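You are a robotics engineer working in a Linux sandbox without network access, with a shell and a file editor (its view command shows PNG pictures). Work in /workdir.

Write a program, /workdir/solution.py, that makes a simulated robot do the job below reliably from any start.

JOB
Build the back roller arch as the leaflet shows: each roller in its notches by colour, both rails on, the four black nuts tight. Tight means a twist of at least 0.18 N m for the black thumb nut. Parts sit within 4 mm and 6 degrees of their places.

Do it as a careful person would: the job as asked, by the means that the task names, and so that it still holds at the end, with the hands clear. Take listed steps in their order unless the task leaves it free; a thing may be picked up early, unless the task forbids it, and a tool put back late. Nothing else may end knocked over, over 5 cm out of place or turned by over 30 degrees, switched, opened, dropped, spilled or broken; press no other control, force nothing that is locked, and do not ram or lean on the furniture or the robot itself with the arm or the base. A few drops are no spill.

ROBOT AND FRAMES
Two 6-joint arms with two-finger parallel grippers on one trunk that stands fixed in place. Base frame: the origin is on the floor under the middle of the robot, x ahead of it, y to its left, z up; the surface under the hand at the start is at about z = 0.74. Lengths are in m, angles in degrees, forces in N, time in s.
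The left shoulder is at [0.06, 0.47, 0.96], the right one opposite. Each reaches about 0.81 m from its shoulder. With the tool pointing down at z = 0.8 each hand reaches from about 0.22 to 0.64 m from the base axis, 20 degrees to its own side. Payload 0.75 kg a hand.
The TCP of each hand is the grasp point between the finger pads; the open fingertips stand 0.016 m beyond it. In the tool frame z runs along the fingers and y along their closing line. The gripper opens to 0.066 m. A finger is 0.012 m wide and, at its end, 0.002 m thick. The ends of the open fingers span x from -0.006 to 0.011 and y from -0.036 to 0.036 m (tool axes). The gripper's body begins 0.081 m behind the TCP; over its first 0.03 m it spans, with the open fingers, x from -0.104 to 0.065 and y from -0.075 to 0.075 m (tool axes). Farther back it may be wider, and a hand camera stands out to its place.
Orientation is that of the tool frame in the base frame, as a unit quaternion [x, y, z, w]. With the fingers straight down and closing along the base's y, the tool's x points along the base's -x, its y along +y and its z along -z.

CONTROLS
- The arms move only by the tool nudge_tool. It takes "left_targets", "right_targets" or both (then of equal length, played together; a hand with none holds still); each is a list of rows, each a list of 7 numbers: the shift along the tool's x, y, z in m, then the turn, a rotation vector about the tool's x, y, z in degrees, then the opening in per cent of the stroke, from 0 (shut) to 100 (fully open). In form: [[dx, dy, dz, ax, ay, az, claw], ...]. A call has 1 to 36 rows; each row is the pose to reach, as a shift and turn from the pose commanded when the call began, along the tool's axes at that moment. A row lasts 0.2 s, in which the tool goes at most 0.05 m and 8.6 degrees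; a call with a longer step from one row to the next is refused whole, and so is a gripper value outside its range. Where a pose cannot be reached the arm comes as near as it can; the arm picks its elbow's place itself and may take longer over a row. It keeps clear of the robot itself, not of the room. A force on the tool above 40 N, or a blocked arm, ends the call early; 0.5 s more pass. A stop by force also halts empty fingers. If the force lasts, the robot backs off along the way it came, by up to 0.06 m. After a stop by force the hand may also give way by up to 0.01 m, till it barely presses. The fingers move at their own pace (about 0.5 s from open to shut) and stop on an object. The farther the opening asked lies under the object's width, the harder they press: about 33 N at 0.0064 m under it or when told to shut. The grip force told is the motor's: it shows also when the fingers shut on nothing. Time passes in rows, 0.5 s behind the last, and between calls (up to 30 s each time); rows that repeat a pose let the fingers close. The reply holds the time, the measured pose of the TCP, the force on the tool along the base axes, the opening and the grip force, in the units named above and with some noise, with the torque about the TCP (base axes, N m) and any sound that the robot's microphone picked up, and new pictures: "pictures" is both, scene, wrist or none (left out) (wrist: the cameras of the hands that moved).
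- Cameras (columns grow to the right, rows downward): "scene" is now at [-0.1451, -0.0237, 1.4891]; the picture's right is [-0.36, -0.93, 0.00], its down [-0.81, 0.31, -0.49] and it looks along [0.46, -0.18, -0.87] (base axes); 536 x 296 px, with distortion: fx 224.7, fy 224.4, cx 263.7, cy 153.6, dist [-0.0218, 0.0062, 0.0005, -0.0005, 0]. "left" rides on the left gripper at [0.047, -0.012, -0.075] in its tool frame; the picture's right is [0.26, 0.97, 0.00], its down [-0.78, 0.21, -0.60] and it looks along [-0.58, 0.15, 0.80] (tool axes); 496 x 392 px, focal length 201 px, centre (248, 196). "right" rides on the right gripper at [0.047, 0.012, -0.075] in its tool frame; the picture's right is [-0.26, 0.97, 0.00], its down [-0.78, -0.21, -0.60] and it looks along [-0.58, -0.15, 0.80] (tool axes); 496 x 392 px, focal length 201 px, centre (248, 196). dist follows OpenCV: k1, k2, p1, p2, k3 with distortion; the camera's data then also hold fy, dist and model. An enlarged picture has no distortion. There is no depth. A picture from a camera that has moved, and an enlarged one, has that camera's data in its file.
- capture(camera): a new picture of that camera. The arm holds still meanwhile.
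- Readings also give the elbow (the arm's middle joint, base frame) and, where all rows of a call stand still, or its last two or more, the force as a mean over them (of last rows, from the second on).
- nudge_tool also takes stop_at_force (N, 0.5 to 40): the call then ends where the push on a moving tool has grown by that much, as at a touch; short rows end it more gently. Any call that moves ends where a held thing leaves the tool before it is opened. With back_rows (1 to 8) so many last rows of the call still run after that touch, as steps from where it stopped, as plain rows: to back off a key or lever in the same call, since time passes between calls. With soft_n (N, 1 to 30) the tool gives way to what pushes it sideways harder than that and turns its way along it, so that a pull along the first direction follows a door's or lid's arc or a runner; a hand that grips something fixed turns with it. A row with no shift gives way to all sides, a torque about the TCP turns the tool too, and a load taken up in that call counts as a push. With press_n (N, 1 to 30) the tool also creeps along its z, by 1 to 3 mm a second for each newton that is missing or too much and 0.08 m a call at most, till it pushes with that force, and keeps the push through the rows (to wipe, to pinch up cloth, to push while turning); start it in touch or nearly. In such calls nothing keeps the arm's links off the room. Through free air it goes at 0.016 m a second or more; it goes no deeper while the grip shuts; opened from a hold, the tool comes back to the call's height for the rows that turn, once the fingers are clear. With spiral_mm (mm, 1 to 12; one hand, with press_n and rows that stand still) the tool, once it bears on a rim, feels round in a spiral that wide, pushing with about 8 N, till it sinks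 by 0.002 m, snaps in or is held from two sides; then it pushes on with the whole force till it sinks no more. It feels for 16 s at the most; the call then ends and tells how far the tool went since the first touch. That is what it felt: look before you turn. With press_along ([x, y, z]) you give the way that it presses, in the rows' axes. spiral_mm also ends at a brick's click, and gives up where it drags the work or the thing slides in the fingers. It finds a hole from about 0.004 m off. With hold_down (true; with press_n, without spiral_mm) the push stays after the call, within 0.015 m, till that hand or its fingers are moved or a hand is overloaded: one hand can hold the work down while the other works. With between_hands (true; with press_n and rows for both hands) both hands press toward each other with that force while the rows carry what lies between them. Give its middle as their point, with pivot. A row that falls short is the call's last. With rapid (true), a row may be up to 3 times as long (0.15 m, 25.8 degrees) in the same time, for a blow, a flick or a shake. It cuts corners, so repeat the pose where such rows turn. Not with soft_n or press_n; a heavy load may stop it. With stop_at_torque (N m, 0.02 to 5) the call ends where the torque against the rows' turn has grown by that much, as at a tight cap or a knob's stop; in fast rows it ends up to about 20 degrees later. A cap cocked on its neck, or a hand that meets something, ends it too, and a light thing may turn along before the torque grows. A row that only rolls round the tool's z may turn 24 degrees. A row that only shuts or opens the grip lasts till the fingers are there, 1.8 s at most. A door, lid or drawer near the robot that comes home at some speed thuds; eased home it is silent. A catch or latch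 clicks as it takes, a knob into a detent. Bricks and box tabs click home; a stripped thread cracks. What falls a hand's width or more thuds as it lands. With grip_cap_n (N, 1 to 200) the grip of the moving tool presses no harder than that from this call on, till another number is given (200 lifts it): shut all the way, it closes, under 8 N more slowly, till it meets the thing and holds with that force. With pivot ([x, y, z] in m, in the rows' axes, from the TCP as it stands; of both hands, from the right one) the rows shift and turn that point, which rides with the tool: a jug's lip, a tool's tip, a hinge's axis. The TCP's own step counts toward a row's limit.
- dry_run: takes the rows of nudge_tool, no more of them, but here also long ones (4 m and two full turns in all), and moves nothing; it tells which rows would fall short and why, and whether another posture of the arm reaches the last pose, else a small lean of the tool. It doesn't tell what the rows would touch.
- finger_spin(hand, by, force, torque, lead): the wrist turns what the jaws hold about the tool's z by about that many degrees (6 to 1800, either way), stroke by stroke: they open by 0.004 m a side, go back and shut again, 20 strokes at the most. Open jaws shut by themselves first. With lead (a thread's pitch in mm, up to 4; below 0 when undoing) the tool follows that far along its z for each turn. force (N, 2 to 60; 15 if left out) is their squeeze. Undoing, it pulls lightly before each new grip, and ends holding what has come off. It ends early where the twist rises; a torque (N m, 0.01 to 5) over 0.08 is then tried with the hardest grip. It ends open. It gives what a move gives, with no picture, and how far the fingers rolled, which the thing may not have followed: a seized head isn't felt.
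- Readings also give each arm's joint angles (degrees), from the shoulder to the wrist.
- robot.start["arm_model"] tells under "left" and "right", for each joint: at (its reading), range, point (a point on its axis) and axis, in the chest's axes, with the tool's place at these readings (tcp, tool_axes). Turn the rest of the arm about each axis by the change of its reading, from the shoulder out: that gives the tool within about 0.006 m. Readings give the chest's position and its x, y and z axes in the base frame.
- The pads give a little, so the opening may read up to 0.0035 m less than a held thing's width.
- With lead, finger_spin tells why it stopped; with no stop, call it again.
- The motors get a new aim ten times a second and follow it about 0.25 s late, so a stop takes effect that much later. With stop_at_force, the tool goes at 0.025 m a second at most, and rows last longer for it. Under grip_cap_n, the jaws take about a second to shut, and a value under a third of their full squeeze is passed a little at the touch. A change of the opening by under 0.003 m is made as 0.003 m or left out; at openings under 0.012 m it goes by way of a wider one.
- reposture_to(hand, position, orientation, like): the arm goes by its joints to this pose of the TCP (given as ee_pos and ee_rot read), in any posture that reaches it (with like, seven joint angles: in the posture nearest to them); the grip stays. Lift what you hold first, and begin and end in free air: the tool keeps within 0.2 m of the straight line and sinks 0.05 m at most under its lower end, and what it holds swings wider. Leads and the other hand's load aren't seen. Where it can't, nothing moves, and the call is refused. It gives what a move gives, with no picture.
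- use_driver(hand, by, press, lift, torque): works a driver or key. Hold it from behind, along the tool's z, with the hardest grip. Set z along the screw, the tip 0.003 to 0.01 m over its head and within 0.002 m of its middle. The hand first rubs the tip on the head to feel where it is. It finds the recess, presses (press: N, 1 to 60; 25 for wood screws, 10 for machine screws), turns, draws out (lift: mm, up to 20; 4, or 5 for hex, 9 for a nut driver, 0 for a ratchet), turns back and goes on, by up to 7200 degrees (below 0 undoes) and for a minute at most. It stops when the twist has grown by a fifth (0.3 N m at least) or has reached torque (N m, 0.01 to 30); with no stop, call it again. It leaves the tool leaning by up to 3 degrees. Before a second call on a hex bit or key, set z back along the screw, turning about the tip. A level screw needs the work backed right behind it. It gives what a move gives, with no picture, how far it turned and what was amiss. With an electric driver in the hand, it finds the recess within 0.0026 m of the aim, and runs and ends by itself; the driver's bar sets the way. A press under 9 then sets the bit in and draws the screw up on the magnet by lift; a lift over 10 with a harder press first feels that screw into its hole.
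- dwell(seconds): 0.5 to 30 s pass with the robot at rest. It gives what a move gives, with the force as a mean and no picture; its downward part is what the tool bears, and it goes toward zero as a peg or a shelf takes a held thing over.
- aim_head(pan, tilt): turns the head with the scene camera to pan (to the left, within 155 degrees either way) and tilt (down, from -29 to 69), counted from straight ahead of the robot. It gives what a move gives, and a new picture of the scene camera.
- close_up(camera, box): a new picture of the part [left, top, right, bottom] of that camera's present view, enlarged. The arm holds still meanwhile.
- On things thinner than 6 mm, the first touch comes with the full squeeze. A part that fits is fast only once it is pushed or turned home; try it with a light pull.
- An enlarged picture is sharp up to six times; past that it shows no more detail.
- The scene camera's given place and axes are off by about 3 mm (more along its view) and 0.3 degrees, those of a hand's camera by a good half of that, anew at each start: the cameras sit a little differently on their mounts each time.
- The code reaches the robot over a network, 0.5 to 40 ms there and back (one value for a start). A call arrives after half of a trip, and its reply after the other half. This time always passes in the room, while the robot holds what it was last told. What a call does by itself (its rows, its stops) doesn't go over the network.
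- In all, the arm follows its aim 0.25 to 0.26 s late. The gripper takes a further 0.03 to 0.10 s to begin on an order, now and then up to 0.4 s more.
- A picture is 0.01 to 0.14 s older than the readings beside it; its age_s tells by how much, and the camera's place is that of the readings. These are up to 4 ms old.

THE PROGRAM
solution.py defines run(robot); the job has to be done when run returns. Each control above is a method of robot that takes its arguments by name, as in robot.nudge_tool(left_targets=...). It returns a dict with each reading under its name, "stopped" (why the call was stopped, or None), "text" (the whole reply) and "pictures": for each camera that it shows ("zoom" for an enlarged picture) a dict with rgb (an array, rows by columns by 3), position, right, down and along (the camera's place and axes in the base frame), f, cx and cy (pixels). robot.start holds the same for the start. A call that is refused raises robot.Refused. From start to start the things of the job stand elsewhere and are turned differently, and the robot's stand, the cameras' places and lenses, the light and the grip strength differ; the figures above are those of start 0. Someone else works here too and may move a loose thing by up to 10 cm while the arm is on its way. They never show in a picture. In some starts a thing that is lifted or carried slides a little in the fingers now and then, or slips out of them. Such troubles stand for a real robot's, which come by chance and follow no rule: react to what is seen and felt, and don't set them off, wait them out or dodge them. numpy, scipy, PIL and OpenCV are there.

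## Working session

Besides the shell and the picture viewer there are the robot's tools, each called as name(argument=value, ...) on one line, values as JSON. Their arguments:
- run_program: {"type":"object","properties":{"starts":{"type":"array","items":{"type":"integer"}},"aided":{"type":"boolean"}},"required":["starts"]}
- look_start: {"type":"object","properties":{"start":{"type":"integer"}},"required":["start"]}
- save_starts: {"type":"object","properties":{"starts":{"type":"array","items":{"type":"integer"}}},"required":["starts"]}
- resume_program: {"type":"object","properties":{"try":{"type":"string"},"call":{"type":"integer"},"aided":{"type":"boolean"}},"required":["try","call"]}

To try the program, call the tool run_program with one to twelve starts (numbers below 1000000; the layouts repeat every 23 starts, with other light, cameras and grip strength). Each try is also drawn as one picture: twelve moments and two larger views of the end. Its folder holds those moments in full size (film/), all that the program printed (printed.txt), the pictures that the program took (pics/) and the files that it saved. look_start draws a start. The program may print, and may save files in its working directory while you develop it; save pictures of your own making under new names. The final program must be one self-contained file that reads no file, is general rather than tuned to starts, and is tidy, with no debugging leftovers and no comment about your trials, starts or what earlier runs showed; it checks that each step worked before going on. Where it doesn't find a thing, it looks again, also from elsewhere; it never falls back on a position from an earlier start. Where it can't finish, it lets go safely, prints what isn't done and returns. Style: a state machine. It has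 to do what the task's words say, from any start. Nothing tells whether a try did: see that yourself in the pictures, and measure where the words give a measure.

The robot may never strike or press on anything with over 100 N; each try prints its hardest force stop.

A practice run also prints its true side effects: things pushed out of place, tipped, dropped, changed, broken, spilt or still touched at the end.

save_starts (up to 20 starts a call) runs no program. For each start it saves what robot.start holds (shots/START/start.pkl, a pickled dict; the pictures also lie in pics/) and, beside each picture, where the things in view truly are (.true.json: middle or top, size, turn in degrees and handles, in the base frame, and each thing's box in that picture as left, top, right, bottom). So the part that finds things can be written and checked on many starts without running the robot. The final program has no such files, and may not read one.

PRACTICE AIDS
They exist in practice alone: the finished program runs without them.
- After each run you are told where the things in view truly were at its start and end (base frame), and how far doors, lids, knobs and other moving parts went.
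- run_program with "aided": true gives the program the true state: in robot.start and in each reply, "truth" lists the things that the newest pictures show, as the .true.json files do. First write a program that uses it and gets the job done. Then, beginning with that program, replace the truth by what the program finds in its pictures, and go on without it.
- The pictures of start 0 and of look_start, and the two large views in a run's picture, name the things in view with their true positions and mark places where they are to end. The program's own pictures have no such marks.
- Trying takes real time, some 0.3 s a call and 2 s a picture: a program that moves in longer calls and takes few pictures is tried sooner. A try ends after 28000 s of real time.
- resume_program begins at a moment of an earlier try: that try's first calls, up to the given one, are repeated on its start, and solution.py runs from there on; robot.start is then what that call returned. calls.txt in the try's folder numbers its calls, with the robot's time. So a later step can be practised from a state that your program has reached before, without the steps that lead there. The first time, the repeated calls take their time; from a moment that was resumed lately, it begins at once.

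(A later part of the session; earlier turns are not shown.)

```bash
cd /workdir/dev; sed -n '16,200p' ../runs/015_start26/printed.txt | cut -c1-900 | awk 'NR<42 || NR%4==0' | head -62
```

```text
[88 t133] [0.76 0.   0.54] [ 0.05 -0.46 -6.72] [0.   0.01 1.  ] [555.23  -7.29]
[89 t139] turn 147.65 [  2.   24.3 149.3] [-0.89 -1.65 -0.06] [-2.9, -1.5, -1.4]
[94 t152] [0.88 0.55 0.68] [ 0.26 -0.03 -6.76] [-0.  0.  1.] [555.85  -9.93]
[96 t155]    back [ 0.31 -1.41 -0.74] 2
[99 t167] turn 447.65 [  1.    24.6  149.22] [ 0.4  -1.49 -0.06] [3.1, 2.6, 2.1]
[104 t180] [0.91 0.53 0.69] [ 0.3  -0.02 -7.28] [-0.  0.  1.] [555.53 -10.09]
[106 t183]    back [ 0.04  0.77 -1.44] 2
[109 t196] turn 747.65 [ -1.    24.6  149.33] [ 0.3  -2.35 -0.28] [1.1, 1.0, 0.4]
[114 t209] [0.9  0.56 0.66] [ 0.33 -0.01 -7.93] [-0.  0.  1.] [555.05 -10.2 ]
[117 t213]    back [-0.05  0.81 -1.32] 3
[120 t226] turn 1047.65 [  3.    24.3  149.54] [ 0.35 -2.92  1.2 ] [2.3, 2.0, 0.8]
[125 t238] [0.87 0.51 0.64] [ 0.33 -0.01 -8.56] [-0.01  0.    1.  ] [554.32 -10.24]
[125 t238]    back [ 0.16  0.21 -2.  ] 0
[128 t251] turn 1347.65 [ -5.    24.3  149.61] [ 2.39 -1.43 -1.24] [2.9, 2.7, 4.3]
[133 t264] [0.92 0.57 0.62] [ 0.34 -0.01 -9.81] [-0.01  0.    1.  ] [554.31  -9.84]
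[137 t270]    back [-0.93  1.38 -0.99] 4
[140 t283] turn 1647.65 [ -1.    24.3  149.52] [ 0.2  -3.36  1.18] [-1.8, -0.3, -0.3]
[145 t295] [0.88 0.5  0.63] [  0.35  -0.02 -10.25] [-0.01  0.    1.  ] [553.64  -9.82]
[146 t297]    back [ 0.52  1.5  -0.92] 1
[149 t310] turn 1947.65 [  1.    24.3  149.72] [ 0.57 -3.43  0.37] [-1.8, -1.0, 0.5]
[154 t322] [0.89 0.54 0.61] [  0.36  -0.03 -10.93] [-0.01  0.    1.  ] [553.12  -9.69]
[155 t324]    back [0.05 2.14 0.71] 1
[157 t328] turn 1980.00 [   4.     24.3  -118.46] [-0.13  1.03  0.29] [-2.1, -1.6, 1.7]
[   2.     24.3  -113.79][   2.     24.3  -108.52][   2.    24.3 -103.5][  1.    24.3  -98.49][ -1.    24.3  -93.61][ -1.    24.3  -88.58][  4.   24.3 -83.3][  4.    24.3  -78.77][  1.    24.3  -73.66][  1.    24.3  -68.76][  1.    24.3  -63.37][  1.    24.3  -58.27][ -3.    24.3  -53.57][  0.    24.3  -48.69][  2.   24.3 -43.6][  1.    24.3  -38.38][  0.    24.3  -33.29][  4.    24.3  -28.42][ -1.   24.3 -23.4][ -1.   24.3 -18.3][  4.   24.3 -13.3][-2.   24.3  -8.08][ 4.   24.3  -3.18][ 0.   24.3   1.99][ 0.   24.3   6.79][ 4.   24.3  11.92][ 3.   24.3  16.71][ 3.   24.3  21.68][-3.   24.3  27.15][ 3.   24.3  32.02][-2.   24.3  37.11][ 2.   24.3  42.21][ 6.   24.3  47.11][ 4.   24.3  51.93][ 3.   24.3  56.93][ 8.   24.3  61.61][ 7.   24.3  66.53][12.   24.3  71.11][12.  24.3 73.1][16.  24.3 75. ][24.   24.3  76.72][23.   24.3  79.12][20.   24.3  80.61][30.   24.3  82.45][27.   24.3  84.
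[  10.     24.3  -149.19]
[248 t455] [0.84 0.69 0.63] [  0.35  -0.04 -11.75] [-0.01 -0.    1.  ] [553.24  -8.77]
[261 t474] held 0.70 [-1.2   0.06 -0.45] [0.04 0.01 1.  ] [ 48.85  13.46 -74.39]
[263 t479] [0.8  0.   0.73] [ 0.01 -0.52 30.85] [-0.  0.  1.] [550.7   -8.05]
[265 t482] [0.74 0.   0.73] [ 0.25 -0.09  9.12] [-0.  0.  1.] [550.77  -7.99]
[268 t486] [0.84 0.   0.73] [ 0.27 -0.29  1.89] [-0.  0.  1.] [550.73  -7.97]
[270 t488] [0.85 0.   0.75] [-0.07  0.38 -5.61] [0.04 0.02 1.  ] [550.44  -7.82]
[272 t490] [0.82 0.   0.75] [-0.13  0.4  -5.62] [0.04 0.02 1.  ] [550.51  -7.98]
[273 t495] turn 48.65 [-12.    24.6   68.79] [2.03 0.06 0.59] [1.3, 1.6, 0.3]
[277 t502] [0.86 0.   0.67] [-0.01 -0.12 -6.05] [-0.  0.  1.] [550.36  -7.77]
[277 t502]    back [-0.16 -0.42 -0.03] 0
[279 t510] turn 148.65 [ 9.   24.8  68.84] [-0.2  -0.12  0.46] [-1.1, -0.5, 3.4]
[283 t517] [0.87 0.   0.68] [ 0.01 -0.14 -6.36] [-0.  0.  1.] [550.41  -7.77]
[284 t518]    back [-0.19 -0.95 -1.06] 1
[286 t530] turn 248.65 [-4.   24.3  68.21] [ 0.18 -0.29  0.7 ] [-1.5, 0.2, 6.2]
[290 t537] [0.84 0.   0.67] [ 0.02 -0.14 -6.69] [0.   0.01 1.  ] [550.42  -7.79]
[291 t539]    back [0.85 1.09 2.21] 1
[301 t560]    back [ 0.31 -1.   -0.08] 4
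[309 t583] turn 548.65 [ 4.   24.6  68.32] [ 0.57 -0.29  1.3 ] [-0.7, -1.8, 2.9]
[319 t608] [0.84 0.   0.66] [-0.02 -0.14 -7.77] [0.   0.01 1.  ] [550.67  -7.98]
[335 t639]    back [ 1.25  0.72 -0.62] 4
[346 t668] turn 948.65 [ 1.  24.3 68.1] [-0.14  0.08  0.88] [-4.1, -3.0, 3.5]
[359 t694] [0.8  0.   0.62] [-0.09 -0.11 -8.9 ] [0.   0.02 1.  ] [551.24  -8.01]
[374 t722]    back [ 0.76 -1.65 -1.25] 3
[385 t753] turn 1348.65 [ 1.   24.6  67.68] [-0.26  0.05  0.19] [-0.3, -0.2, 0.1]
[401 t784] [0.82 0.   0.72] [-0.14 -0.09 -9.9 ] [0.01 0.02 1.  ] [551.    -8.37]
[408 t802]    back [-0.34  0.08 -0.08] 0
[417 t827] turn 1748.65 [-3.   24.8  68.42] [ 2.12 -0.86  1.11] [0.2, 1.3, 2.8]
[430 t854] [0.79 0.   0.68] [ -0.2   -0.07 -10.89] [0.01 0.02 1.  ] [549.62  -8.86]
[441 t876]    back [-1.93  0.18 -0.62] 5
[449 t902] turn 2148.65 [-8.  24.6 68.8] [ 0.36 -0.8   0.46] [-0.2, -0.3, 2.4]
[455 t913] turn 2248.65 [-22.    24.3  -62.45] [-0.91 -3.12  0.91] [-2.7, 0.2, 0.8]
left_contact_force: [0.6, -0.2, 0.1]
left_joint angles: [8.5, -34.2, 0.0, 120.9, 2.0, 92.0, 0.9]
right_contact_force: [-2.7, 0.2, 0.8]
right_joint angles: [22.4, 51.9, 0.0, 65.5, 28.6, 43.6, -62.5]
chest axes: [[1.0, 0.0, -0.0001], [0.0, 1.0, 0.0], [0.0001, 0.0, 1.0]]
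[457 t915] [-24.    24.3  -62.98] [0.6002, -0.1762, 0.7863]
```

```bash
cd /workdir/dev; ls -la; cat mk.sh; cat p1_kin.py p2_shapes.py
```

```text
total 82272
drwxr-xr-x 2 agent agent     4096 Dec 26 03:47 .
drwxr-xr-x 8 agent agent     4096 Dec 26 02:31 ..
-rw-r--r-- 1 agent agent     1683 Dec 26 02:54 an3.py
-rw-r--r-- 1 agent agent     1075 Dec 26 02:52 an4.py
-rw-r--r-- 1 agent agent      342 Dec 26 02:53 an5.py
-rw-r--r-- 1 agent agent      920 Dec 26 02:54 an6.py
-rw-r--r-- 1 agent agent      965 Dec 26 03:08 an7.py
-rw-r--r-- 1 agent agent      724 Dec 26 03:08 an8.py
-rw-r--r-- 1 agent agent     3152 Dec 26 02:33 base0.py
-rw-r--r-- 1 agent agent     1941 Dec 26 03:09 col.py
-rw-r--r-- 1 agent agent     2010 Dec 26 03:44 devlog.py
-rw-r--r-- 1 agent agent      995 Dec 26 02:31 e1.py
-rw-r--r-- 1 agent agent     6264 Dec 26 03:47 e10.py
-rw-r--r-- 1 agent agent     1830 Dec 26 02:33 e2.py
-rw-r--r-- 1 agent agent      933 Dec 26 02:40 e3.py
-rw-r--r-- 1 agent agent     1704 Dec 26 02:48 e4.py
-rw-r--r-- 1 agent agent     1720 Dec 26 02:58 e5.py
-rw-r--r-- 1 agent agent     1619 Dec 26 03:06 e6.py
-rw-r--r-- 1 agent agent     4175 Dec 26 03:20 e7.py
-rw-r--r-- 1 agent agent     4336 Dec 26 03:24 e8.py
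-rw-r--r-- 1 agent agent     5435 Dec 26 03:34 e9.py
-rw-r--r-- 1 agent agent      546 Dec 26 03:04 fing.py
-rw-r--r-- 1 agent agent      909 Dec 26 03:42 fing2.py
-rw-r--r-- 1 agent agent 84014604 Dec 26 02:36 fit1.pkl
-rw-r--r-- 1 agent agent      745 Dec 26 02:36 fit1.py
-rw-r--r-- 1 agent agent     1895 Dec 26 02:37 fit2.py
-rw-r--r-- 1 agent agent     5395 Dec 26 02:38 fit3.py
-rw-r--r-- 1 agent agent     9377 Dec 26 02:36 geo0.py
-rw-r--r-- 1 agent agent     1078 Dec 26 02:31 kin_test.py
-rw-r--r-- 1 agent agent     2508 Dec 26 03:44 lg.py
-rwxr-xr-x 1 agent agent      231 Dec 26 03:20 mk.sh
-rw-r--r-- 1 agent agent     5071 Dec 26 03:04 p1_kin.py
-rw-r--r-- 1 agent agent    10618 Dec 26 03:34 p2_shapes.py
-rw-r--r-- 1 agent agent     3424 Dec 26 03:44 p3_belief.py
-rw-r--r-- 1 agent agent    12559 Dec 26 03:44 p4_vision.py
-rw-r--r-- 1 agent agent     8690 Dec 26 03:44 p5_arm.py
-rw-r--r-- 1 agent agent     5799 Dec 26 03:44 p6_bench.py
-rw-r--r-- 1 agent agent     1297 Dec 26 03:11 t1.py
-rw-r--r-- 1 agent agent     2610 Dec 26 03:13 t2.py
-rw-r--r-- 1 agent agent      357 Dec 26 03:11 vt.py
#!/bin/bash
cd /workdir/dev; cat p1_kin.py p2_shapes.py p3_belief.py p4_vision.py p5_arm.py p6_bench.py $(ls p7*.py p8*.py 2>/dev/null) devlog.py $1 > ../solution.py; python3 -c "import sys;sys.path.insert(0,'..');import solution"
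"""Builds the back roller arch: six rollers by colour, two keeper rails, four thumb nuts.

Poses are 4x4 matrices in the base frame; lengths are in m and angles in rad.
"""
import itertools

import cv2
import numpy as np
from scipy.spatial import ConvexHull
from scipy.spatial.transform import Rotation

DEG = np.pi / 180
MM = 1e-3
SIDES = {"left": 1.0, "right": -1.0}
TABLE_Z = 0.74


class Trouble(Exception):
    """A step did not work out."""


# ---------------------------------------------------------------- poses

def rot(vector):
    return cv2.Rodrigues(np.asarray(vector, float))[0]


def rotvec(matrix):
    return Rotation.from_matrix(matrix).as_rotvec()


def pose(position=(0, 0, 0), turn=(0, 0, 0)):
    """A pose from a position and a rotation vector or matrix."""
    out = np.eye(4)
    out[:3, 3] = position
    out[:3, :3] = turn if np.ndim(turn) == 2 else rot(turn)
    return out


def flat(x, y, yaw, z=TABLE_Z):
    return pose((x, y, z), (0, 0, yaw))


def inv(t):
    return pose(-t[:3, :3].T @ t[:3, 3], t[:3, :3].T)


def apply(t, points):
    return np.asarray(points) @ t[:3, :3].T + t[:3, 3]


def shifted(t, shift):
    """The pose moved along the base axes."""
    return pose(shift) @ t


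def raised(t, height):
    return shifted(t, (0, 0, height))


def twist(t):
    """Shift and rotation vector of a pose, as six numbers."""
    return np.r_[t[:3, 3], rotvec(t[:3, :3])]


def untwist(six):
    return pose(six[:3], six[3:])


def adjoint(t):
    """Takes a small twist in the pose's own axes to the same twist in the base frame."""
    r = t[:3, :3]
    return np.block([[r, np.cross(t[:3, 3], r.T).T], [np.zeros((3, 3)), r]])


def blend(a, b, share):
    return a @ untwist(twist(inv(a) @ b) * share)


def yaw_of(t):
    return np.arctan2(t[1, 0], t[0, 0])


def wrap(angle, period=2 * np.pi):
    return (angle + period / 2) % period - period / 2


def unit(v):
    v = np.asarray(v, float)
    return v / (np.linalg.norm(v, axis=-1, keepdims=True) + 1e-12)


def apart(a, b):
    return np.linalg.norm(a[:3, 3] - b[:3, 3])


# ---------------------------------------------------------------- kinematics

ELBOW = np.array([0.05955, 0.0, 0.3])
UPPER_ARM, FOREARM, HAND = np.linalg.norm(ELBOW), 0.3, 0.1998
ELBOW_SET = np.arctan2(ELBOW[0], ELBOW[2])
JOINT_LOW = np.array([-170, -100, 24, -110, 12, -170]) * DEG
JOINT_HIGH = np.array([170, 68.5, 165, 110, 118, 170]) * DEG
DOWN = np.diag([-1.0, 1.0, -1.0])


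def shoulder(side):
    return np.array([0.06, 0.47 * SIDES[side], 0.96])


def chain(side, q):
    """The tool's pose and the six joints' axes and places at joint angles q."""
    s = -SIDES[side]
    turned = rot((0, 0, s * q[0]))
    upper = turned @ rot((0, q[1], 0))
    fore = upper @ rot((0, q[2], 0))
    rolled = fore @ rot((0, 0, s * q[3]))
    hand = rolled @ rot((0, q[4], 0)) @ rot((0, 0, s * q[5]))
    elbow = shoulder(side) + upper @ ELBOW
    wrist = elbow + FOREARM * fore[:, 2]
    axes = np.array([s * turned[:, 2], turned[:, 1], turned[:, 1], s * fore[:, 2], rolled[:, 1], s * hand[:, 2]])
    places = np.array([shoulder(side), shoulder(side), elbow, wrist, wrist, wrist])
    return pose(wrist + HAND * hand[:, 2], hand), axes, places


def forward(side, q):
    return chain(side, q)[0]


def inverse(side, tool):
    """Joint angles (elbow up) for a tool pose, or None if the arm is too short."""
    s = -SIDES[side]
    x, y, z = tool[:3, 3] - HAND * tool[:3, 2] - shoulder(side)
    cosine = (x * x + y * y + z * z - UPPER_ARM ** 2 - FOREARM ** 2) / (2 * UPPER_ARM * FOREARM)
    if abs(cosine) >= 1:
        return None
    bend, turn = np.arccos(cosine), np.arctan2(y, x)
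    lean = np.arctan2(np.hypot(x, y), z) - np.arctan2(FOREARM * np.sin(bend), UPPER_ARM + FOREARM * cosine)
    m = (rot((0, 0, turn)) @ rot((0, lean + bend, 0))).T @ tool[:3, :3]
    return np.array([s * turn, lean - ELBOW_SET, bend + ELBOW_SET, s * np.arctan2(m[1, 2], m[0, 2]),
                     np.arccos(np.clip(m[2, 2], -1, 1)), s * np.arctan2(m[2, 1], -m[2, 0])])


def levers(side, q):
    """For each joint, the levers of weights at the elbow, the wrist and the TCP."""
    tool, axes, places = chain(side, q)
    arms = np.array([places[2], places[3], tool[:3, 3]])[None] - places[:, None]
    out = (np.cross(arms, (0, 0, -1.0)) * axes[:, None]).sum(-1)
    out[3:, 0] = 0
    return out


def read_joints(side, reply):
    """The joint angles, made finer than their readings with the places of the elbow and the TCP."""
    q = np.delete(reply[side + "_joint angles"], 2) * DEG
    tool, axes, places = chain(side, q)
    told = Rotation.from_quat(reply[side + "_ee_rot"]).as_matrix()
    at_elbow = np.cross(axes, places[2] - places).T * [1, 1, 0, 0, 0, 0]
    slopes = np.vstack([np.cross(axes, tool[:3, 3] - places).T * 6, at_elbow * 6, axes.T * 0.7, np.eye(6)])
    misses = np.r_[(reply[side + "_ee_pos"] - tool[:3, 3]) * 6, (reply[side + "_elbow"] - places[2]) * 6,
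                   rotvec(told @ tool[:3, :3].T) * 0.7, np.zeros(6)]
    return q + np.linalg.lstsq(slopes, misses, rcond=None)[0]
# ---------------------------------------------------------------- shapes of the parts (drawn in mm)

def line(a, b, count):
    """Points along an edge, each followed by its tangent."""
    a, b = np.array(a, float), np.array(b, float)
    share = ((np.arange(count) + 0.5) / count * 0.8 + 0.1)[:, None]
    return np.hstack([a + share * (b - a), np.tile(unit(b - a), (count, 1))])


def ring(centre, axis, radius, count):
    first = unit(np.cross(axis, (0.6, 0.64, 0.48)))
    second = np.cross(unit(axis), first)
    angle = np.arange(count)[:, None] * 2 * np.pi / count
    return np.hstack([centre + radius * (np.cos(angle) * first + np.sin(angle) * second),
                      np.cos(angle) * second - np.sin(angle) * first])


def flanks(a, b, radius, eye, count):
    """The outline of a rod as seen from the eye."""
    a, b = np.array(a, float), np.array(b, float)
    along = unit(b - a)
    out = eye - a - along * ((eye - a) @ along)
    near = min(radius / (np.linalg.norm(out) + 1e-9), 0.99)
    sides = [radius * (near * unit(out) + k * np.sqrt(1 - near ** 2) * np.cross(along, unit(out))) for k in (1, -1)]
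    return np.vstack([line(a + side, b + side, count) for side in sides])


def horizon(centre, radius, eye, count):
    """The outline of a ball as seen from the eye."""
    out = eye - centre
    near = min(radius / np.linalg.norm(out), 0.99)
    return ring(centre + radius * near * unit(out), out, radius * np.sqrt(1 - near ** 2), count)


def fourfold(edges):
    return np.vstack([np.vstack(edges) * [u, v, 1, u, v, 1] for u in (1, -1) for v in (1, -1)])


def solid(points):
    """The faces of the convex body round these points, in m."""
    return np.unique(np.round(ConvexHull(np.array(points, float) * MM).equations, 6), axis=0)


def box(xs, ys, zs):
    return solid(list(itertools.product(xs, ys, zs)))


def rod(a, b, radius):
    return solid(np.vstack([ring(end, np.subtract(b, a), radius, 10)[:, :3] for end in (a, b)]))


def arc(u):
    """How far the arch stands above its flat ends."""
    rise, half = 41.5, 148.4
    radius = (half ** 2 + rise ** 2) / (2 * rise)
    return np.maximum(0, rise - radius + np.sqrt(radius ** 2 - np.square(u)))


def arc_edge(start, end, v, base, count):
    edge = line((start, v, 0), (end, v, 0), count)
    edge[:, 2] = base + arc(edge[:, 0])
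    edge[:, 5] = arc(edge[:, 0] + 0.5) - arc(edge[:, 0] - 0.5)
    return edge


class Shape:
    """Edges to fit, convex solids that hide things, and spots that do and don't show the part's colour."""
    REST_Z = TABLE_Z

    def __init__(self, solids, spots=(), halo=()):
        self.faces = np.vstack(solids)
        self.firsts = np.cumsum([0] + [len(faces) for faces in solids[:-1]])
        self.spots, self.halo = np.array(spots) * MM, np.array(halo) * MM

    def hides(self, eye, points, grown):
        """Which of the points (own axes) lie behind or within the solids, grown by so much."""
        at_eye = self.faces @ np.r_[eye, 1] - grown
        change = (points - eye) @ self.faces[:, :3].T
        crossing = -at_eye / np.where(np.abs(change) < 1e-12, 1e-12, change)
        enters = np.maximum.reduceat(np.where(change < -1e-12, crossing, 0), self.firsts, axis=1)
        leaves = np.minimum.reduceat(np.where(change < -1e-12, 1, crossing), self.firsts, axis=1)
        return (np.maximum(enters, 0) < np.minimum(leaves, 1)).any(1)

    def holds(self, points, grown=0.0):
        """Which of the points (own axes) lie within the solids, grown by so much."""
        heights = points @ self.faces[:, :3].T + self.faces[:, 3]
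        return (np.maximum.reduceat(heights, self.firsts, axis=1) < grown).any(1)


class Frame(Shape):
    """x runs along the arch, y across it; the origin is on the table."""
    LENGTH, OUTER, INNER, FOOT, FLAT, BAR, BAR_TOP = 180.0, 64.0, 48.2, 2.8, 20.2, 150.0, 17.0
    NOTCHES, NOTCH_HALF = ((24.0, 49.7), (72.0, 41.1), (120.0, 23.7)), 4.8
    STUD, STUD_RADIUS, STUD_TOP = (165.1, 56.0), 2.9, 41.1

    def __init__(self):
        half, sides = self.NOTCH_HALF, (self.INNER, self.OUTER)
        cuts = [u + k * half for u, _ in self.NOTCHES for k in (-1, 1)]
        teeth = list(zip([0] + cuts[1::2], cuts[::2] + [148.4])) + [(148.4, self.LENGTH)]
        edges = [arc_edge(a, b, v, self.FLAT, int((b - a) / 6) + 1) for v in sides for a, b in teeth]
        for (u, floor), k in itertools.product(self.NOTCHES, (-half, half)):
            lip = self.FLAT + arc(u + k)
            edges += [line((u + k, v, floor), (u + k, v, lip - 1), 2) for v in sides]
            edges += [line((u + k, self.INNER, lip), (u + k, self.OUTER, lip), 3)]
        edges += [line((u - half, v, floor), (u + half, v, floor), 2) for u, floor in self.NOTCHES for v in sides]
        end = self.LENGTH
        edges += [line((0, self.OUTER, self.FOOT), (end, self.OUTER, self.FOOT), 16),
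                  line((0, self.INNER, self.FOOT), (self.BAR, self.INNER, self.FOOT), 12),
                  line((end, self.INNER, self.FLAT), (end, self.OUTER, self.FLAT), 4),
                  line((end, self.OUTER, self.FOOT), (end, self.OUTER, self.FLAT), 4)]
        edges += [line((u, 0, z), (u, self.INNER, z), 7) for u in (self.BAR, end) for z in (self.FOOT, self.BAR_TOP)]
        edges += [ring((*self.STUD, self.STUD_TOP), (0, 0, 1), self.STUD_RADIUS, 10)]
        self.fixed = fourfold(edges)
        self.studs = [(u * self.STUD[0], v * self.STUD[1]) for u in (1, -1) for v in (1, -1)]
        solids = [rod((*stud, self.FLAT), (*stud, self.STUD_TOP - 0.5), 2.3) for stud in self.studs]
        for k in (1, -1):
            solids += [box((k * self.BAR, k * end), (-self.INNER, self.INNER), (self.FOOT, self.BAR_TOP))]
            for wall in np.outer((1, -1), sides):
                solids += [solid([(k * u, v, z) for u in (a - 1e-3, (a + b) / 2, b) for v in wall
                                  for z in (self.FOOT, self.FLAT + arc(u))]) for a, b in teeth]
                solids += [box((k * (u - half), k * (u + half)), wall, (self.FOOT, floor))
                           for u, floor in self.NOTCHES]
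        stations = (-170, -140, -96, -48, 0, 48, 96, 140, 170)
        spots = [(u, v, z) for u in stations for v in (-56, 56) for z in (9, 15 + arc(u))]
        spots += [(u, v, 10) for u in (-165, 165) for v in (-30, 0, 30)]
        halo = [(u, v, z) for u in stations[1::2] for v in (-76, 76) for z in (0, 26 + arc(u))]
        halo += [(u, v, 10) for u in (-192, 192) for v in (-45, -15, 15, 45)]
        super().__init__(solids, spots, halo)

    def edges(self, eye):
        return np.vstack([self.fixed] + [flanks((*stud, self.FLAT), (*stud, self.STUD_TOP - 1), self.STUD_RADIUS, eye, 6)
                                         for stud in self.studs])


class Roller(Shape):
    """y runs along the axle; the origin is in the waist."""
    BALL, BALL_AT, WAIST, AXLE, END = 21.8, 26.0, 10.0, 3.9, 62.0
    REST_Z = TABLE_Z + 0.026

    def __init__(self):
        slices = np.linspace(-1.25, 1.25, 6)
        ball = np.vstack([ring((0, self.BALL * np.sin(a), 0), (0, 1, 0), self.BALL * np.cos(a), 12)[:, :3]
                          for a in slices])
        solids = [solid(ball + (0, k * self.BALL_AT, 0)) for k in (1, -1)]
        solids += [rod((0, -10, 0), (0, 10, 0), self.WAIST), rod((0, -61, 0), (0, 61, 0), 3.3)]
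        spots = [(x, y, 0) for x in (-12, 0, 12) for y in (-36, -26, -16, 16, 26, 36)] + [(0, 0, 3)] * 4
        halo = [(x, y, 0) for x in (-28, 28) for y in (-40, -5, 5, 40)] + [(x, y, 0) for x in (-9, 9) for y in (-62, 62)]
        super().__init__(solids, spots, halo)

    def edges(self, eye):
        edges = [flanks((0, -6, 0), (0, 6, 0), self.WAIST, eye, 4)]
        for k in (1, -1):
            edges += [horizon(np.array([0, k * self.BALL_AT, 0]), self.BALL, eye, 40),
                      flanks((0, k * 47, 0), (0, k * (self.END - 1), 0), self.AXLE, eye, 6),
                      ring((0, k * self.END, 0), (0, 1, 0), 0.85 * self.AXLE, 8)]
        return np.vstack(edges)


class Rail(Shape):
    """x runs along the rail; the origin is in the plane of the flat ends' undersides."""
    LENGTH, HALF, THICK, HOLE, HOLE_RADIUS = 180.0, 8.0, 8.6, 165.1, 3.7

    def __init__(self):
        end, half = self.LENGTH, self.HALF
        edges = [arc_edge(-18, end + 18, half, z, 36) for z in (0, self.THICK)]
        edges += [line((end, 0, z), (end, half, z), 3) for z in (0, self.THICK)]
        edges += [line((end, half, 0), (end, half, self.THICK), 3)]
        self.fixed = np.vstack([fourfold(edges)] + [ring((k * self.HOLE, 0, self.THICK), (0, 0, 1), self.HOLE_RADIUS, 16)
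                                                    for k in (1, -1)])
        joints = np.r_[-end, np.linspace(-148.4, 148.4, 13), end]
        solids = [solid([(u, v, arc(u) + z) for u in ends for v in (-half, half) for z in (0.3, self.THICK)])
                  for ends in zip(joints, joints[1:])]
        stations = np.linspace(-172, 172, 19)
        halo = [(u, v, 4 + arc(u)) for u in stations[::2] for v in (-17, 17)] + [(-190, 0, 4), (190, 0, 4)] * 2
        super().__init__(solids, [(u, v, 5 + arc(u)) for u in stations for v in (-3, 3)], halo)

    def edges(self, eye):
        return self.fixed


class Nut(Shape):
    """The origin is in the middle of the underside."""
    RADIUS, TOP, KNOB, BORE = 12.5, 14.0, 4.5, 3.2

    def __init__(self):
        spots = np.vstack([ring((0, 0, 9), (0, 0, 1), radius, 8)[:, :3] for radius in (4, 10)])
        halo = ring((0, 0, 8), (0, 0, 1), 24, 16)[:, :3]
        super().__init__([rod((0, 0, self.KNOB), (0, 0, self.TOP), self.RADIUS)], spots, halo)

    def edges(self, eye):
        up = (0, 0, 1)
        return np.vstack([ring((0, 0, self.TOP), up, self.RADIUS, 36), ring((0, 0, self.KNOB), up, self.RADIUS, 36),
                          ring((0, 0, self.TOP), up, self.BORE, 20),
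                          flanks((0, 0, self.KNOB), (0, 0, self.TOP), self.RADIUS, eye, 5)])


class Hand(Shape):
    """The fingers at some opening, in the tool's axes; with the gripper's body and wrist for other cameras."""

    def __init__(self, gap, whole=False):
        self.half = half = gap / MM / 2
        finger = np.array([(-2, 0, 17), (12, 0, 17), (-2, 3, 17), (12, 3, 17),
                           (-11, 0, -62), (30, 0, -62), (-11, 36, -62), (30, 36, -62)])
        solids = [solid((finger + (0, half, 0)) * (1, k, 1)) for k in (1, -1)]
        if whole:
            solids += [box((-105, 75), (-78, 78), (-150, -60)), box((-60, 60), (-60, 60), (-260, -150))]
        super().__init__(solids)


FRAME, ROLLER, RAIL, NUT = Frame(), Roller(), Rail(), Nut()
```

```bash
cd /workdir/dev; cat p3_belief.py p4_vision.py
```

```text
# ---------------------------------------------------------------- what is known of the poses

def spread(shift, turn, about=np.eye(4)):
    """The covariance of a pose, from deviations in mm and degrees (one value or three) in the axes of about."""
    root = adjoint(about) * np.r_[np.broadcast_to(shift, 3) * MM, np.broadcast_to(turn, 3) * DEG]
    return root @ root.T


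class Belief:
    """One Kalman filter over the errors of the arms and cameras and the poses of the parts."""

    def __init__(self):
        self.cov = np.zeros((0, 0))
        self.members = []

    def add(self, member, doubt):
        first = len(self.cov)
        self.cov = np.pad(self.cov, (0, len(doubt)))
        self.cov[first:, first:] = doubt
        self.members.append(member)
        return slice(first, len(self.cov))

    def snapshot(self):
        return self.cov.copy(), [member.mean.copy() for member in self.members]

    def restore(self, snapshot):
        self.cov = snapshot[0].copy()
        for member, mean in zip(self.members, snapshot[1]):
            member.mean = mean.copy()

    def fade(self, slot, kept, doubt):
        """Keeps a share of what is known of a slot and adds fresh doubt."""
        self.cov[slot] *= kept
        self.cov[:, slot] *= kept
        self.cov[slot, slot] += doubt

    def relative(self, a, b):
        """The pose of b as seen from a, and how it hangs on the state."""
        (pose_a, slopes_a), (pose_b, slopes_b) = a.state(), b.state()
        return inv(pose_a) @ pose_b, adjoint(inv(pose_b)) @ (slopes_b - slopes_a)

    def expect(self, a, b):
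        mean, slopes = self.relative(a, b)
        return mean, slopes @ self.cov @ slopes.T

    def learn(self, a, b, mean, cov):
        """Takes in a better estimate of the pose of b as seen from a."""
        _, slopes = self.relative(a, b)
        before = slopes @ self.cov @ slopes.T
        gain = np.linalg.solve(before, slopes @ self.cov).T
        self.cov -= gain @ (before - cov) @ gain.T
        self.cov = (self.cov + self.cov.T) / 2
        for _ in range(3):
            step = gain @ twist(inv(self.relative(a, b)[0]) @ mean)
            for member in self.members:
                member.correct(step[member.slot])


class Body:
    """A pose in doubt that rides on a parent (None for the room)."""

    def __init__(self, belief, doubt, mean=np.eye(4), parent=None):
        self.belief, self.mean, self.parent = belief, mean, parent
        self.slot = belief.add(self, doubt)

    @property
    def pose(self):
        return self.parent.pose @ self.mean if self.parent else self.mean

    def state(self):
        base, slopes = self.parent.state() if self.parent else (np.eye(4), np.zeros((6, len(self.belief.cov))))
        slopes[:, self.slot] = adjoint(base @ self.mean)
        return base @ self.mean, slopes

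    def correct(self, step):
        self.mean = self.mean @ untwist(step)

    def put(self, place, doubt, parent=None):
        """Forgets what was known and takes this pose in the base frame instead."""
        self.parent, self.mean = parent, inv(parent.pose) @ place if parent else place
        self.belief.fade(self.slot, 0, doubt)

    def loosen(self, doubt):
        self.belief.fade(self.slot, 1, doubt)


def camera_pose(picture):
    axes = Rotation.from_matrix(np.c_[picture["right"], picture["down"], picture["along"]])
    return pose(picture["position"], axes.as_matrix())


# ---------------------------------------------------------------- pictures

RANDOM = np.random.default_rng(0)


def ramp(x, low, high):
    return np.clip((x - low) / (high - low), 0, 1)


# How well a pixel fits each colour, from its lightness, warmth and greenness (logarithms, against the table's).
COLOURS = {
    "wood": lambda light, warm, green: ramp(warm, 0.2, 0.4) * ramp(green, -0.025, 0.01),
    "beige": lambda light, warm, green: ramp(warm, 0.15, 0.3) * ramp(green, -0.025, 0.01) * ramp(light, -0.3, 0.1),
    "brown": lambda light, warm, green: ramp(warm, 0.12, 0.3) * ramp(green, 0.005, -0.025),
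    "teal": lambda light, warm, green: ramp(warm, -0.3, -0.55),
    "black": lambda light, warm, green: ramp(light, -0.15, -0.5) * ramp(np.abs(warm + 0.08), 0.32, 0.16),
}


class View:
    """A picture without distortion and the camera that took it."""

    def __init__(self, picture, camera, hand=None):
        self.camera, self.hand = camera, hand
        self.f, self.centre = picture["f"], np.array([picture["cx"], picture["cy"]])
        rgb = picture["rgb"].astype(np.float32)
        self.size = np.array(rgb.shape[1::-1])
        logs = np.log(cv2.GaussianBlur(rgb, (0, 0), 0.8) + 4)
        self.tones = logs @ np.float32([[1 / 3, 1, -0.5], [1 / 3, 0, 1], [1 / 3, -1, -0.5]])
        table = self.table_tone()
        self.tones -= table
        grey = rgb @ np.float32([0.3, 0.55, 0.15])
        layers = np.dstack([grey, 1.4 * (rgb[..., 0] - grey), 1.4 * (rgb[..., 2] - grey)])
        self.layers = cv2.GaussianBlur(layers, (0, 0), 0.7) * float(100 / np.exp(table[0]))

    def project(self, points):
        return points[..., :2] / np.maximum(points[..., 2:], 1e-3) * self.f + self.centre

    def rays(self, pixels):
        return np.c_[(pixels - self.centre) / self.f, np.ones(len(pixels))]

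    def on_level(self, pixels, z):
        """Where these pixels' rays meet a level plane."""
        place = self.camera.pose
        rays = self.rays(pixels) @ place[:3, :3].T
        return place[:3, 3] + rays * ((z - place[2, 3]) / np.minimum(rays[:, 2], -1e-6))[:, None]

    def shows(self, points):
        """Which points (camera axes) fall within the picture and clear of the camera's own fingers."""
        pixels = self.project(points)
        shown = (points[:, 2] > 0.02) & (pixels > 3).all(1) & (pixels < self.size - 3).all(1)
        if self.hand:
            mount = self.camera.mean
            shown &= ~self.hand.hides(mount[:3, 3], apply(mount, points), 0.5 * MM)
        return shown

    def sample(self, image, pixels):
        at = np.clip(pixels, 0, self.size - 1).astype(int)
        return image[..., at[..., 1], at[..., 0]]

    def table_tone(self):
        pixels = RANDOM.random((2500, 2)) * self.size
        hits = self.on_level(pixels, TABLE_Z)
        likely = (np.abs(hits[:, 0] - 0.55) < 0.22) & (np.abs(hits[:, 1]) < 0.5) & self.shows(self.rays(pixels))
        tones = self.sample(self.tones.transpose(2, 0, 1), pixels[likely] if likely.sum() > 50 else pixels).T
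        tint = np.abs(tones[:, 1] - 0.12)
        grey = tones[tint <= max(0.12, np.percentile(tint, 30))]
        return np.median(grey[grey[:, 0] >= np.percentile(grey[:, 0], 30)], axis=0)

    def colour(self, name):
        return COLOURS[name](*self.tones.transpose(2, 0, 1))

    def edge_maps(self, colour):
        """For eight directions across an edge, how clear an edge lies near each pixel next to that colour."""
        near = cv2.dilate(self.colour(colour), np.ones((5, 5)))
        across, down = (cv2.Sobel(self.layers, -1, *order) / 8 for order in ((1, 0), (0, 1)))
        xx, xy, yy = (across ** 2).sum(-1), (across * down).sum(-1), (down ** 2).sum(-1)
        power = [np.sqrt(np.abs(xx * np.cos(a) ** 2 + xy * np.sin(2 * a) + yy * np.sin(a) ** 2))
                 for a in np.arange(8) * np.pi / 8]
        return np.array([cv2.GaussianBlur(np.tanh(np.maximum(power[k] - 1.5 * power[k - 4], 0) / 6) * near, (0, 0), 1.8)
                         for k in range(8)])

    def nearest_edges(self, pixels, normals, sigma):
        """How far along each normal the likeliest edge lies, and how clear it is."""
        reach = int(2.5 * sigma.max()) + 2
        steps = np.arange(-reach, reach + 0.1, 0.5)
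        at = pixels[:, None] + normals[:, None] * steps[:, None] - 0.5
        aside = (normals[:, ::-1] * (-1, 1))[:, None]
        profile = sum(cv2.remap(self.layers, np.float32(at + k * aside), None, cv2.INTER_LINEAR,
                                borderMode=cv2.BORDER_REPLICATE) for k in (-1, 0, 1)) / 3
        slope = np.linalg.norm(profile[:, 2:] - profile[:, :-2], axis=-1)
        before, here, after = slope[:, :-2], slope[:, 1:-1], slope[:, 2:]
        score = (here >= before) * (here > after) * np.tanh(here / 10) * np.exp(-0.5 * (steps[2:-2] / sigma[:, None]) ** 2)
        best = np.arange(len(score)), score.argmax(1)
        a, b, c = before[best], here[best], after[best]
        offsets = steps[2:-2][best[1]] + np.clip(0.25 * (a - c) / np.minimum(a - 2 * b + c, -1e-6), -0.5, 0.5)
        return offsets, ramp(b, 2, 9) * (score[best] > 0.02)


class Fit:
    """Fits a shape's edges to a picture, from a guess of its pose (camera axes) with a covariance."""

    def __init__(self, view, shape, colour, guess, cov, covers):
        self.view, self.guess, self.prior = view, guess, np.linalg.inv(cov)
        self.shape, self.covers = shape, covers
        self.pose, self.cov, self.quality, self.count = guess, cov, 0.0, 0
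        self.choose_edges(guess)
        pixels, normals, slopes, _, shown = self.project(guess)
        if shown.sum() < 12:
            return
        doubt = np.percentile(np.sqrt(np.einsum("nij,jk,nik->n", slopes[shown], cov, slopes[shown])), 80)
        starts = [guess]
        if doubt > 3:
            starts += self.likely_starts(colour, pixels[shown], normals[shown], slopes[shown] @ np.linalg.cholesky(cov))
        best = max((self.refine(start, min(doubt, 3.5), 5) for start in starts), key=lambda result: result[0])[1]
        self.choose_edges(best)
        _, self.pose, self.cov, self.quality, self.count = self.refine(best, 1.2, 3)

    def choose_edges(self, place):
        eye = inv(place)[:3, 3]
        edges = self.shape.edges(eye / MM)
        points = edges[:, :3] * MM
        seen = np.abs(self.view.project(apply(place, points)) - self.view.size / 2) < self.view.size / 2 + 25
        edges, points = edges[seen.all(1)], points[seen.all(1)]
        seen = ~self.shape.hides(eye, points, -0.45 * MM)
        for shape, from_own in self.covers:
            seen[seen] = ~shape.hides(apply(from_own, eye), apply(from_own, points[seen]), 0.6 * MM)
        self.points, self.tangents = points[seen], edges[seen, 3:]

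    def project(self, place):
        """The edge points' pixels, normals, motions with the pose, and pixels to a m, and which are shown."""
        points = apply(place, self.points)
        scale = self.view.f / np.maximum(points[:, 2], 0.01)
        by_shift = (place[:2, :3] - points[:, :2, None] / np.maximum(points[:, 2:, None], 0.01) * place[2, :3])
        by_shift *= scale[:, None, None]
        slopes = np.concatenate([by_shift, np.cross(self.points[:, None], by_shift)], axis=2)
        normals = unit(np.einsum("nij,nj->ni", by_shift, self.tangents))[:, ::-1] * (-1, 1)
        return self.view.project(points), normals, slopes, scale, self.view.shows(points)

    def likely_starts(self, colour, pixels, normals, slopes):
        """Tries many poses within the doubt against the picture's edges."""
        maps = self.view.edge_maps(colour)
        some = RANDOM.permutation(len(pixels))[:130]
        pixels, slopes = pixels[some], slopes[some].reshape(-1, 6)
        ways = np.round(np.arctan2(normals[some, 1], normals[some, 0]) / np.pi * 8).astype(int) % 8

        def score(trials):
            at = np.clip(pixels + (trials @ slopes.T).reshape(len(trials), -1, 2), 0, self.view.size - 1).astype(int)
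            return maps[ways, at[..., 1], at[..., 0]].mean(1) * np.exp(-0.012 * (trials ** 2).sum(1))

        trials = RANDOM.normal(size=(4000, 6)) * 1.3
        trials = trials[np.argsort(-score(trials))[:60]]
        fine = np.linalg.cholesky(np.linalg.inv(slopes.T @ slopes / len(pixels) / 2.5 ** 2 + 4 * np.eye(6)))
        trials, scores = climb(trials, score, fine, 10)
        kept = distinct(trials, scores, lambda a, b: np.sqrt(np.mean((slopes @ (a - b)) ** 2)) > 2.5, 3)
        return [self.guess @ untwist(np.linalg.cholesky(np.linalg.inv(self.prior)) @ trial) for trial in kept]

    def refine(self, place, doubt, rounds):
        for done in range(rounds):
            pixels, normals, slopes, scale, shown = self.project(place)
            if shown.sum() < 12:
                return 0.0, place, self.cov, 0.0, 0
            pixels, normals, slopes, scale = pixels[shown], normals[shown], slopes[shown], scale[shown]
            noise = np.hypot(0.45, 0.2 * MM * scale)
            sigma = np.hypot(1.6 * noise, doubt * 0.6 ** done)
            offsets, clear = self.view.nearest_edges(pixels, normals, sigma)
            slopes = np.einsum("ni,nij->nj", normals, slopes)
            strayed, step = twist(inv(self.guess) @ place), np.zeros(6)
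            for inner in range(4):
                misses = offsets - slopes @ step
                weights = clear / (1 + (misses / sigma * (1 + 0.4 * inner)) ** 2) / noise ** 2 * min(1, 60 / len(clear))
                information = slopes.T @ (slopes * weights[:, None]) + self.prior
                step = np.linalg.solve(information, slopes.T @ (weights * offsets) - self.prior @ strayed)
            place = place @ untwist(step)
        quality = np.mean(clear * np.exp(-0.5 * ((offsets - slopes @ step) / (1.6 * noise)) ** 2))
        merit = quality * np.exp(-0.008 * (strayed + step) @ self.prior @ (strayed + step))
        return merit, place, np.linalg.inv(information), quality, len(clear)


def climb(trials, score, steps, rounds):
    """Improves each trial by random steps that shrink."""
    scores = score(trials)
    for done in range(rounds):
        moved = trials + RANDOM.normal(size=(6,) + trials.shape) @ steps.T * 0.87 ** done
        pool = np.concatenate([trials[None], moved])
        marks = np.vstack([scores, score(moved.reshape(-1, trials.shape[1])).reshape(6, -1)])
        best = marks.argmax(0), np.arange(len(trials))
        trials, scores = pool[best], marks[best]
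    return trials, scores


def distinct(trials, scores, differ, count):
    kept = []
    for trial in trials[np.argsort(-scores)]:
        if len(kept) < count and all(differ(trial, other) for other in kept):
            kept.append(trial)
    return kept


def hunt(view, shape, colour, count):
    """Poses on the table at which the picture has the colour in that shape, the likeliest first."""
    fits = view.colour(colour)
    pixels = np.argwhere(fits > 0.6)[:, ::-1] + 0.5
    hits = view.on_level(pixels, shape.REST_Z + 0.01)
    pixels = pixels[(np.abs(hits[:, 0] - 0.55) < 0.3) & (np.abs(hits[:, 1]) < 0.6) & view.shows(view.rays(pixels))]
    if len(pixels) < 10:
        return []
    spots = shape.spots[RANDOM.integers(len(shape.spots), size=9000)]
    hits = view.on_level(pixels[RANDOM.integers(len(pixels), size=len(spots))], shape.REST_Z + spots[:, 2])
    yaws = RANDOM.random(len(spots)) * np.pi
    middles = hits[:, 0] + 1j * hits[:, 1] - (spots[:, 0] + 1j * spots[:, 1]) * np.exp(1j * yaws)
    to_camera, smooth = inv(view.camera.pose), cv2.GaussianBlur(fits, (0, 0), 1)

    def shown(points, trials):
        level = trials[:, :1] + 1j * trials[:, 1:2] + (points[:, 0] + 1j * points[:, 1]) * np.exp(1j * trials[:, 2:])
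        placed = np.dstack([level.real, level.imag, np.broadcast_to(shape.REST_Z + points[:, 2], level.shape)])
        at = view.project(apply(to_camera, placed))
        return np.where(((at > 0) & (at < view.size)).all(-1), view.sample(smooth, at), 0.4).mean(1)

    def score(trials):
        return shown(shape.spots, trials) - 0.7 * shown(shape.halo, trials)

    trials = np.c_[middles.real, middles.imag, yaws]
    size = np.linalg.norm(shape.spots[:, :2], axis=1).max()
    trials, scores = climb(trials[np.argsort(-score(trials))[:400]], score, np.diag([0.004, 0.004, 0.005 / size]), 12)
    round_shape = size < 0.02

    def differ(a, b):
        return np.hypot(*(a - b)[:2]) > 0.02 or not round_shape and abs(wrap(a[2] - b[2], np.pi)) > 25 * DEG

    return [flat(*trial, shape.REST_Z) for trial in distinct(trials[scores > 0.4], scores[scores > 0.4], differ, count)]
```

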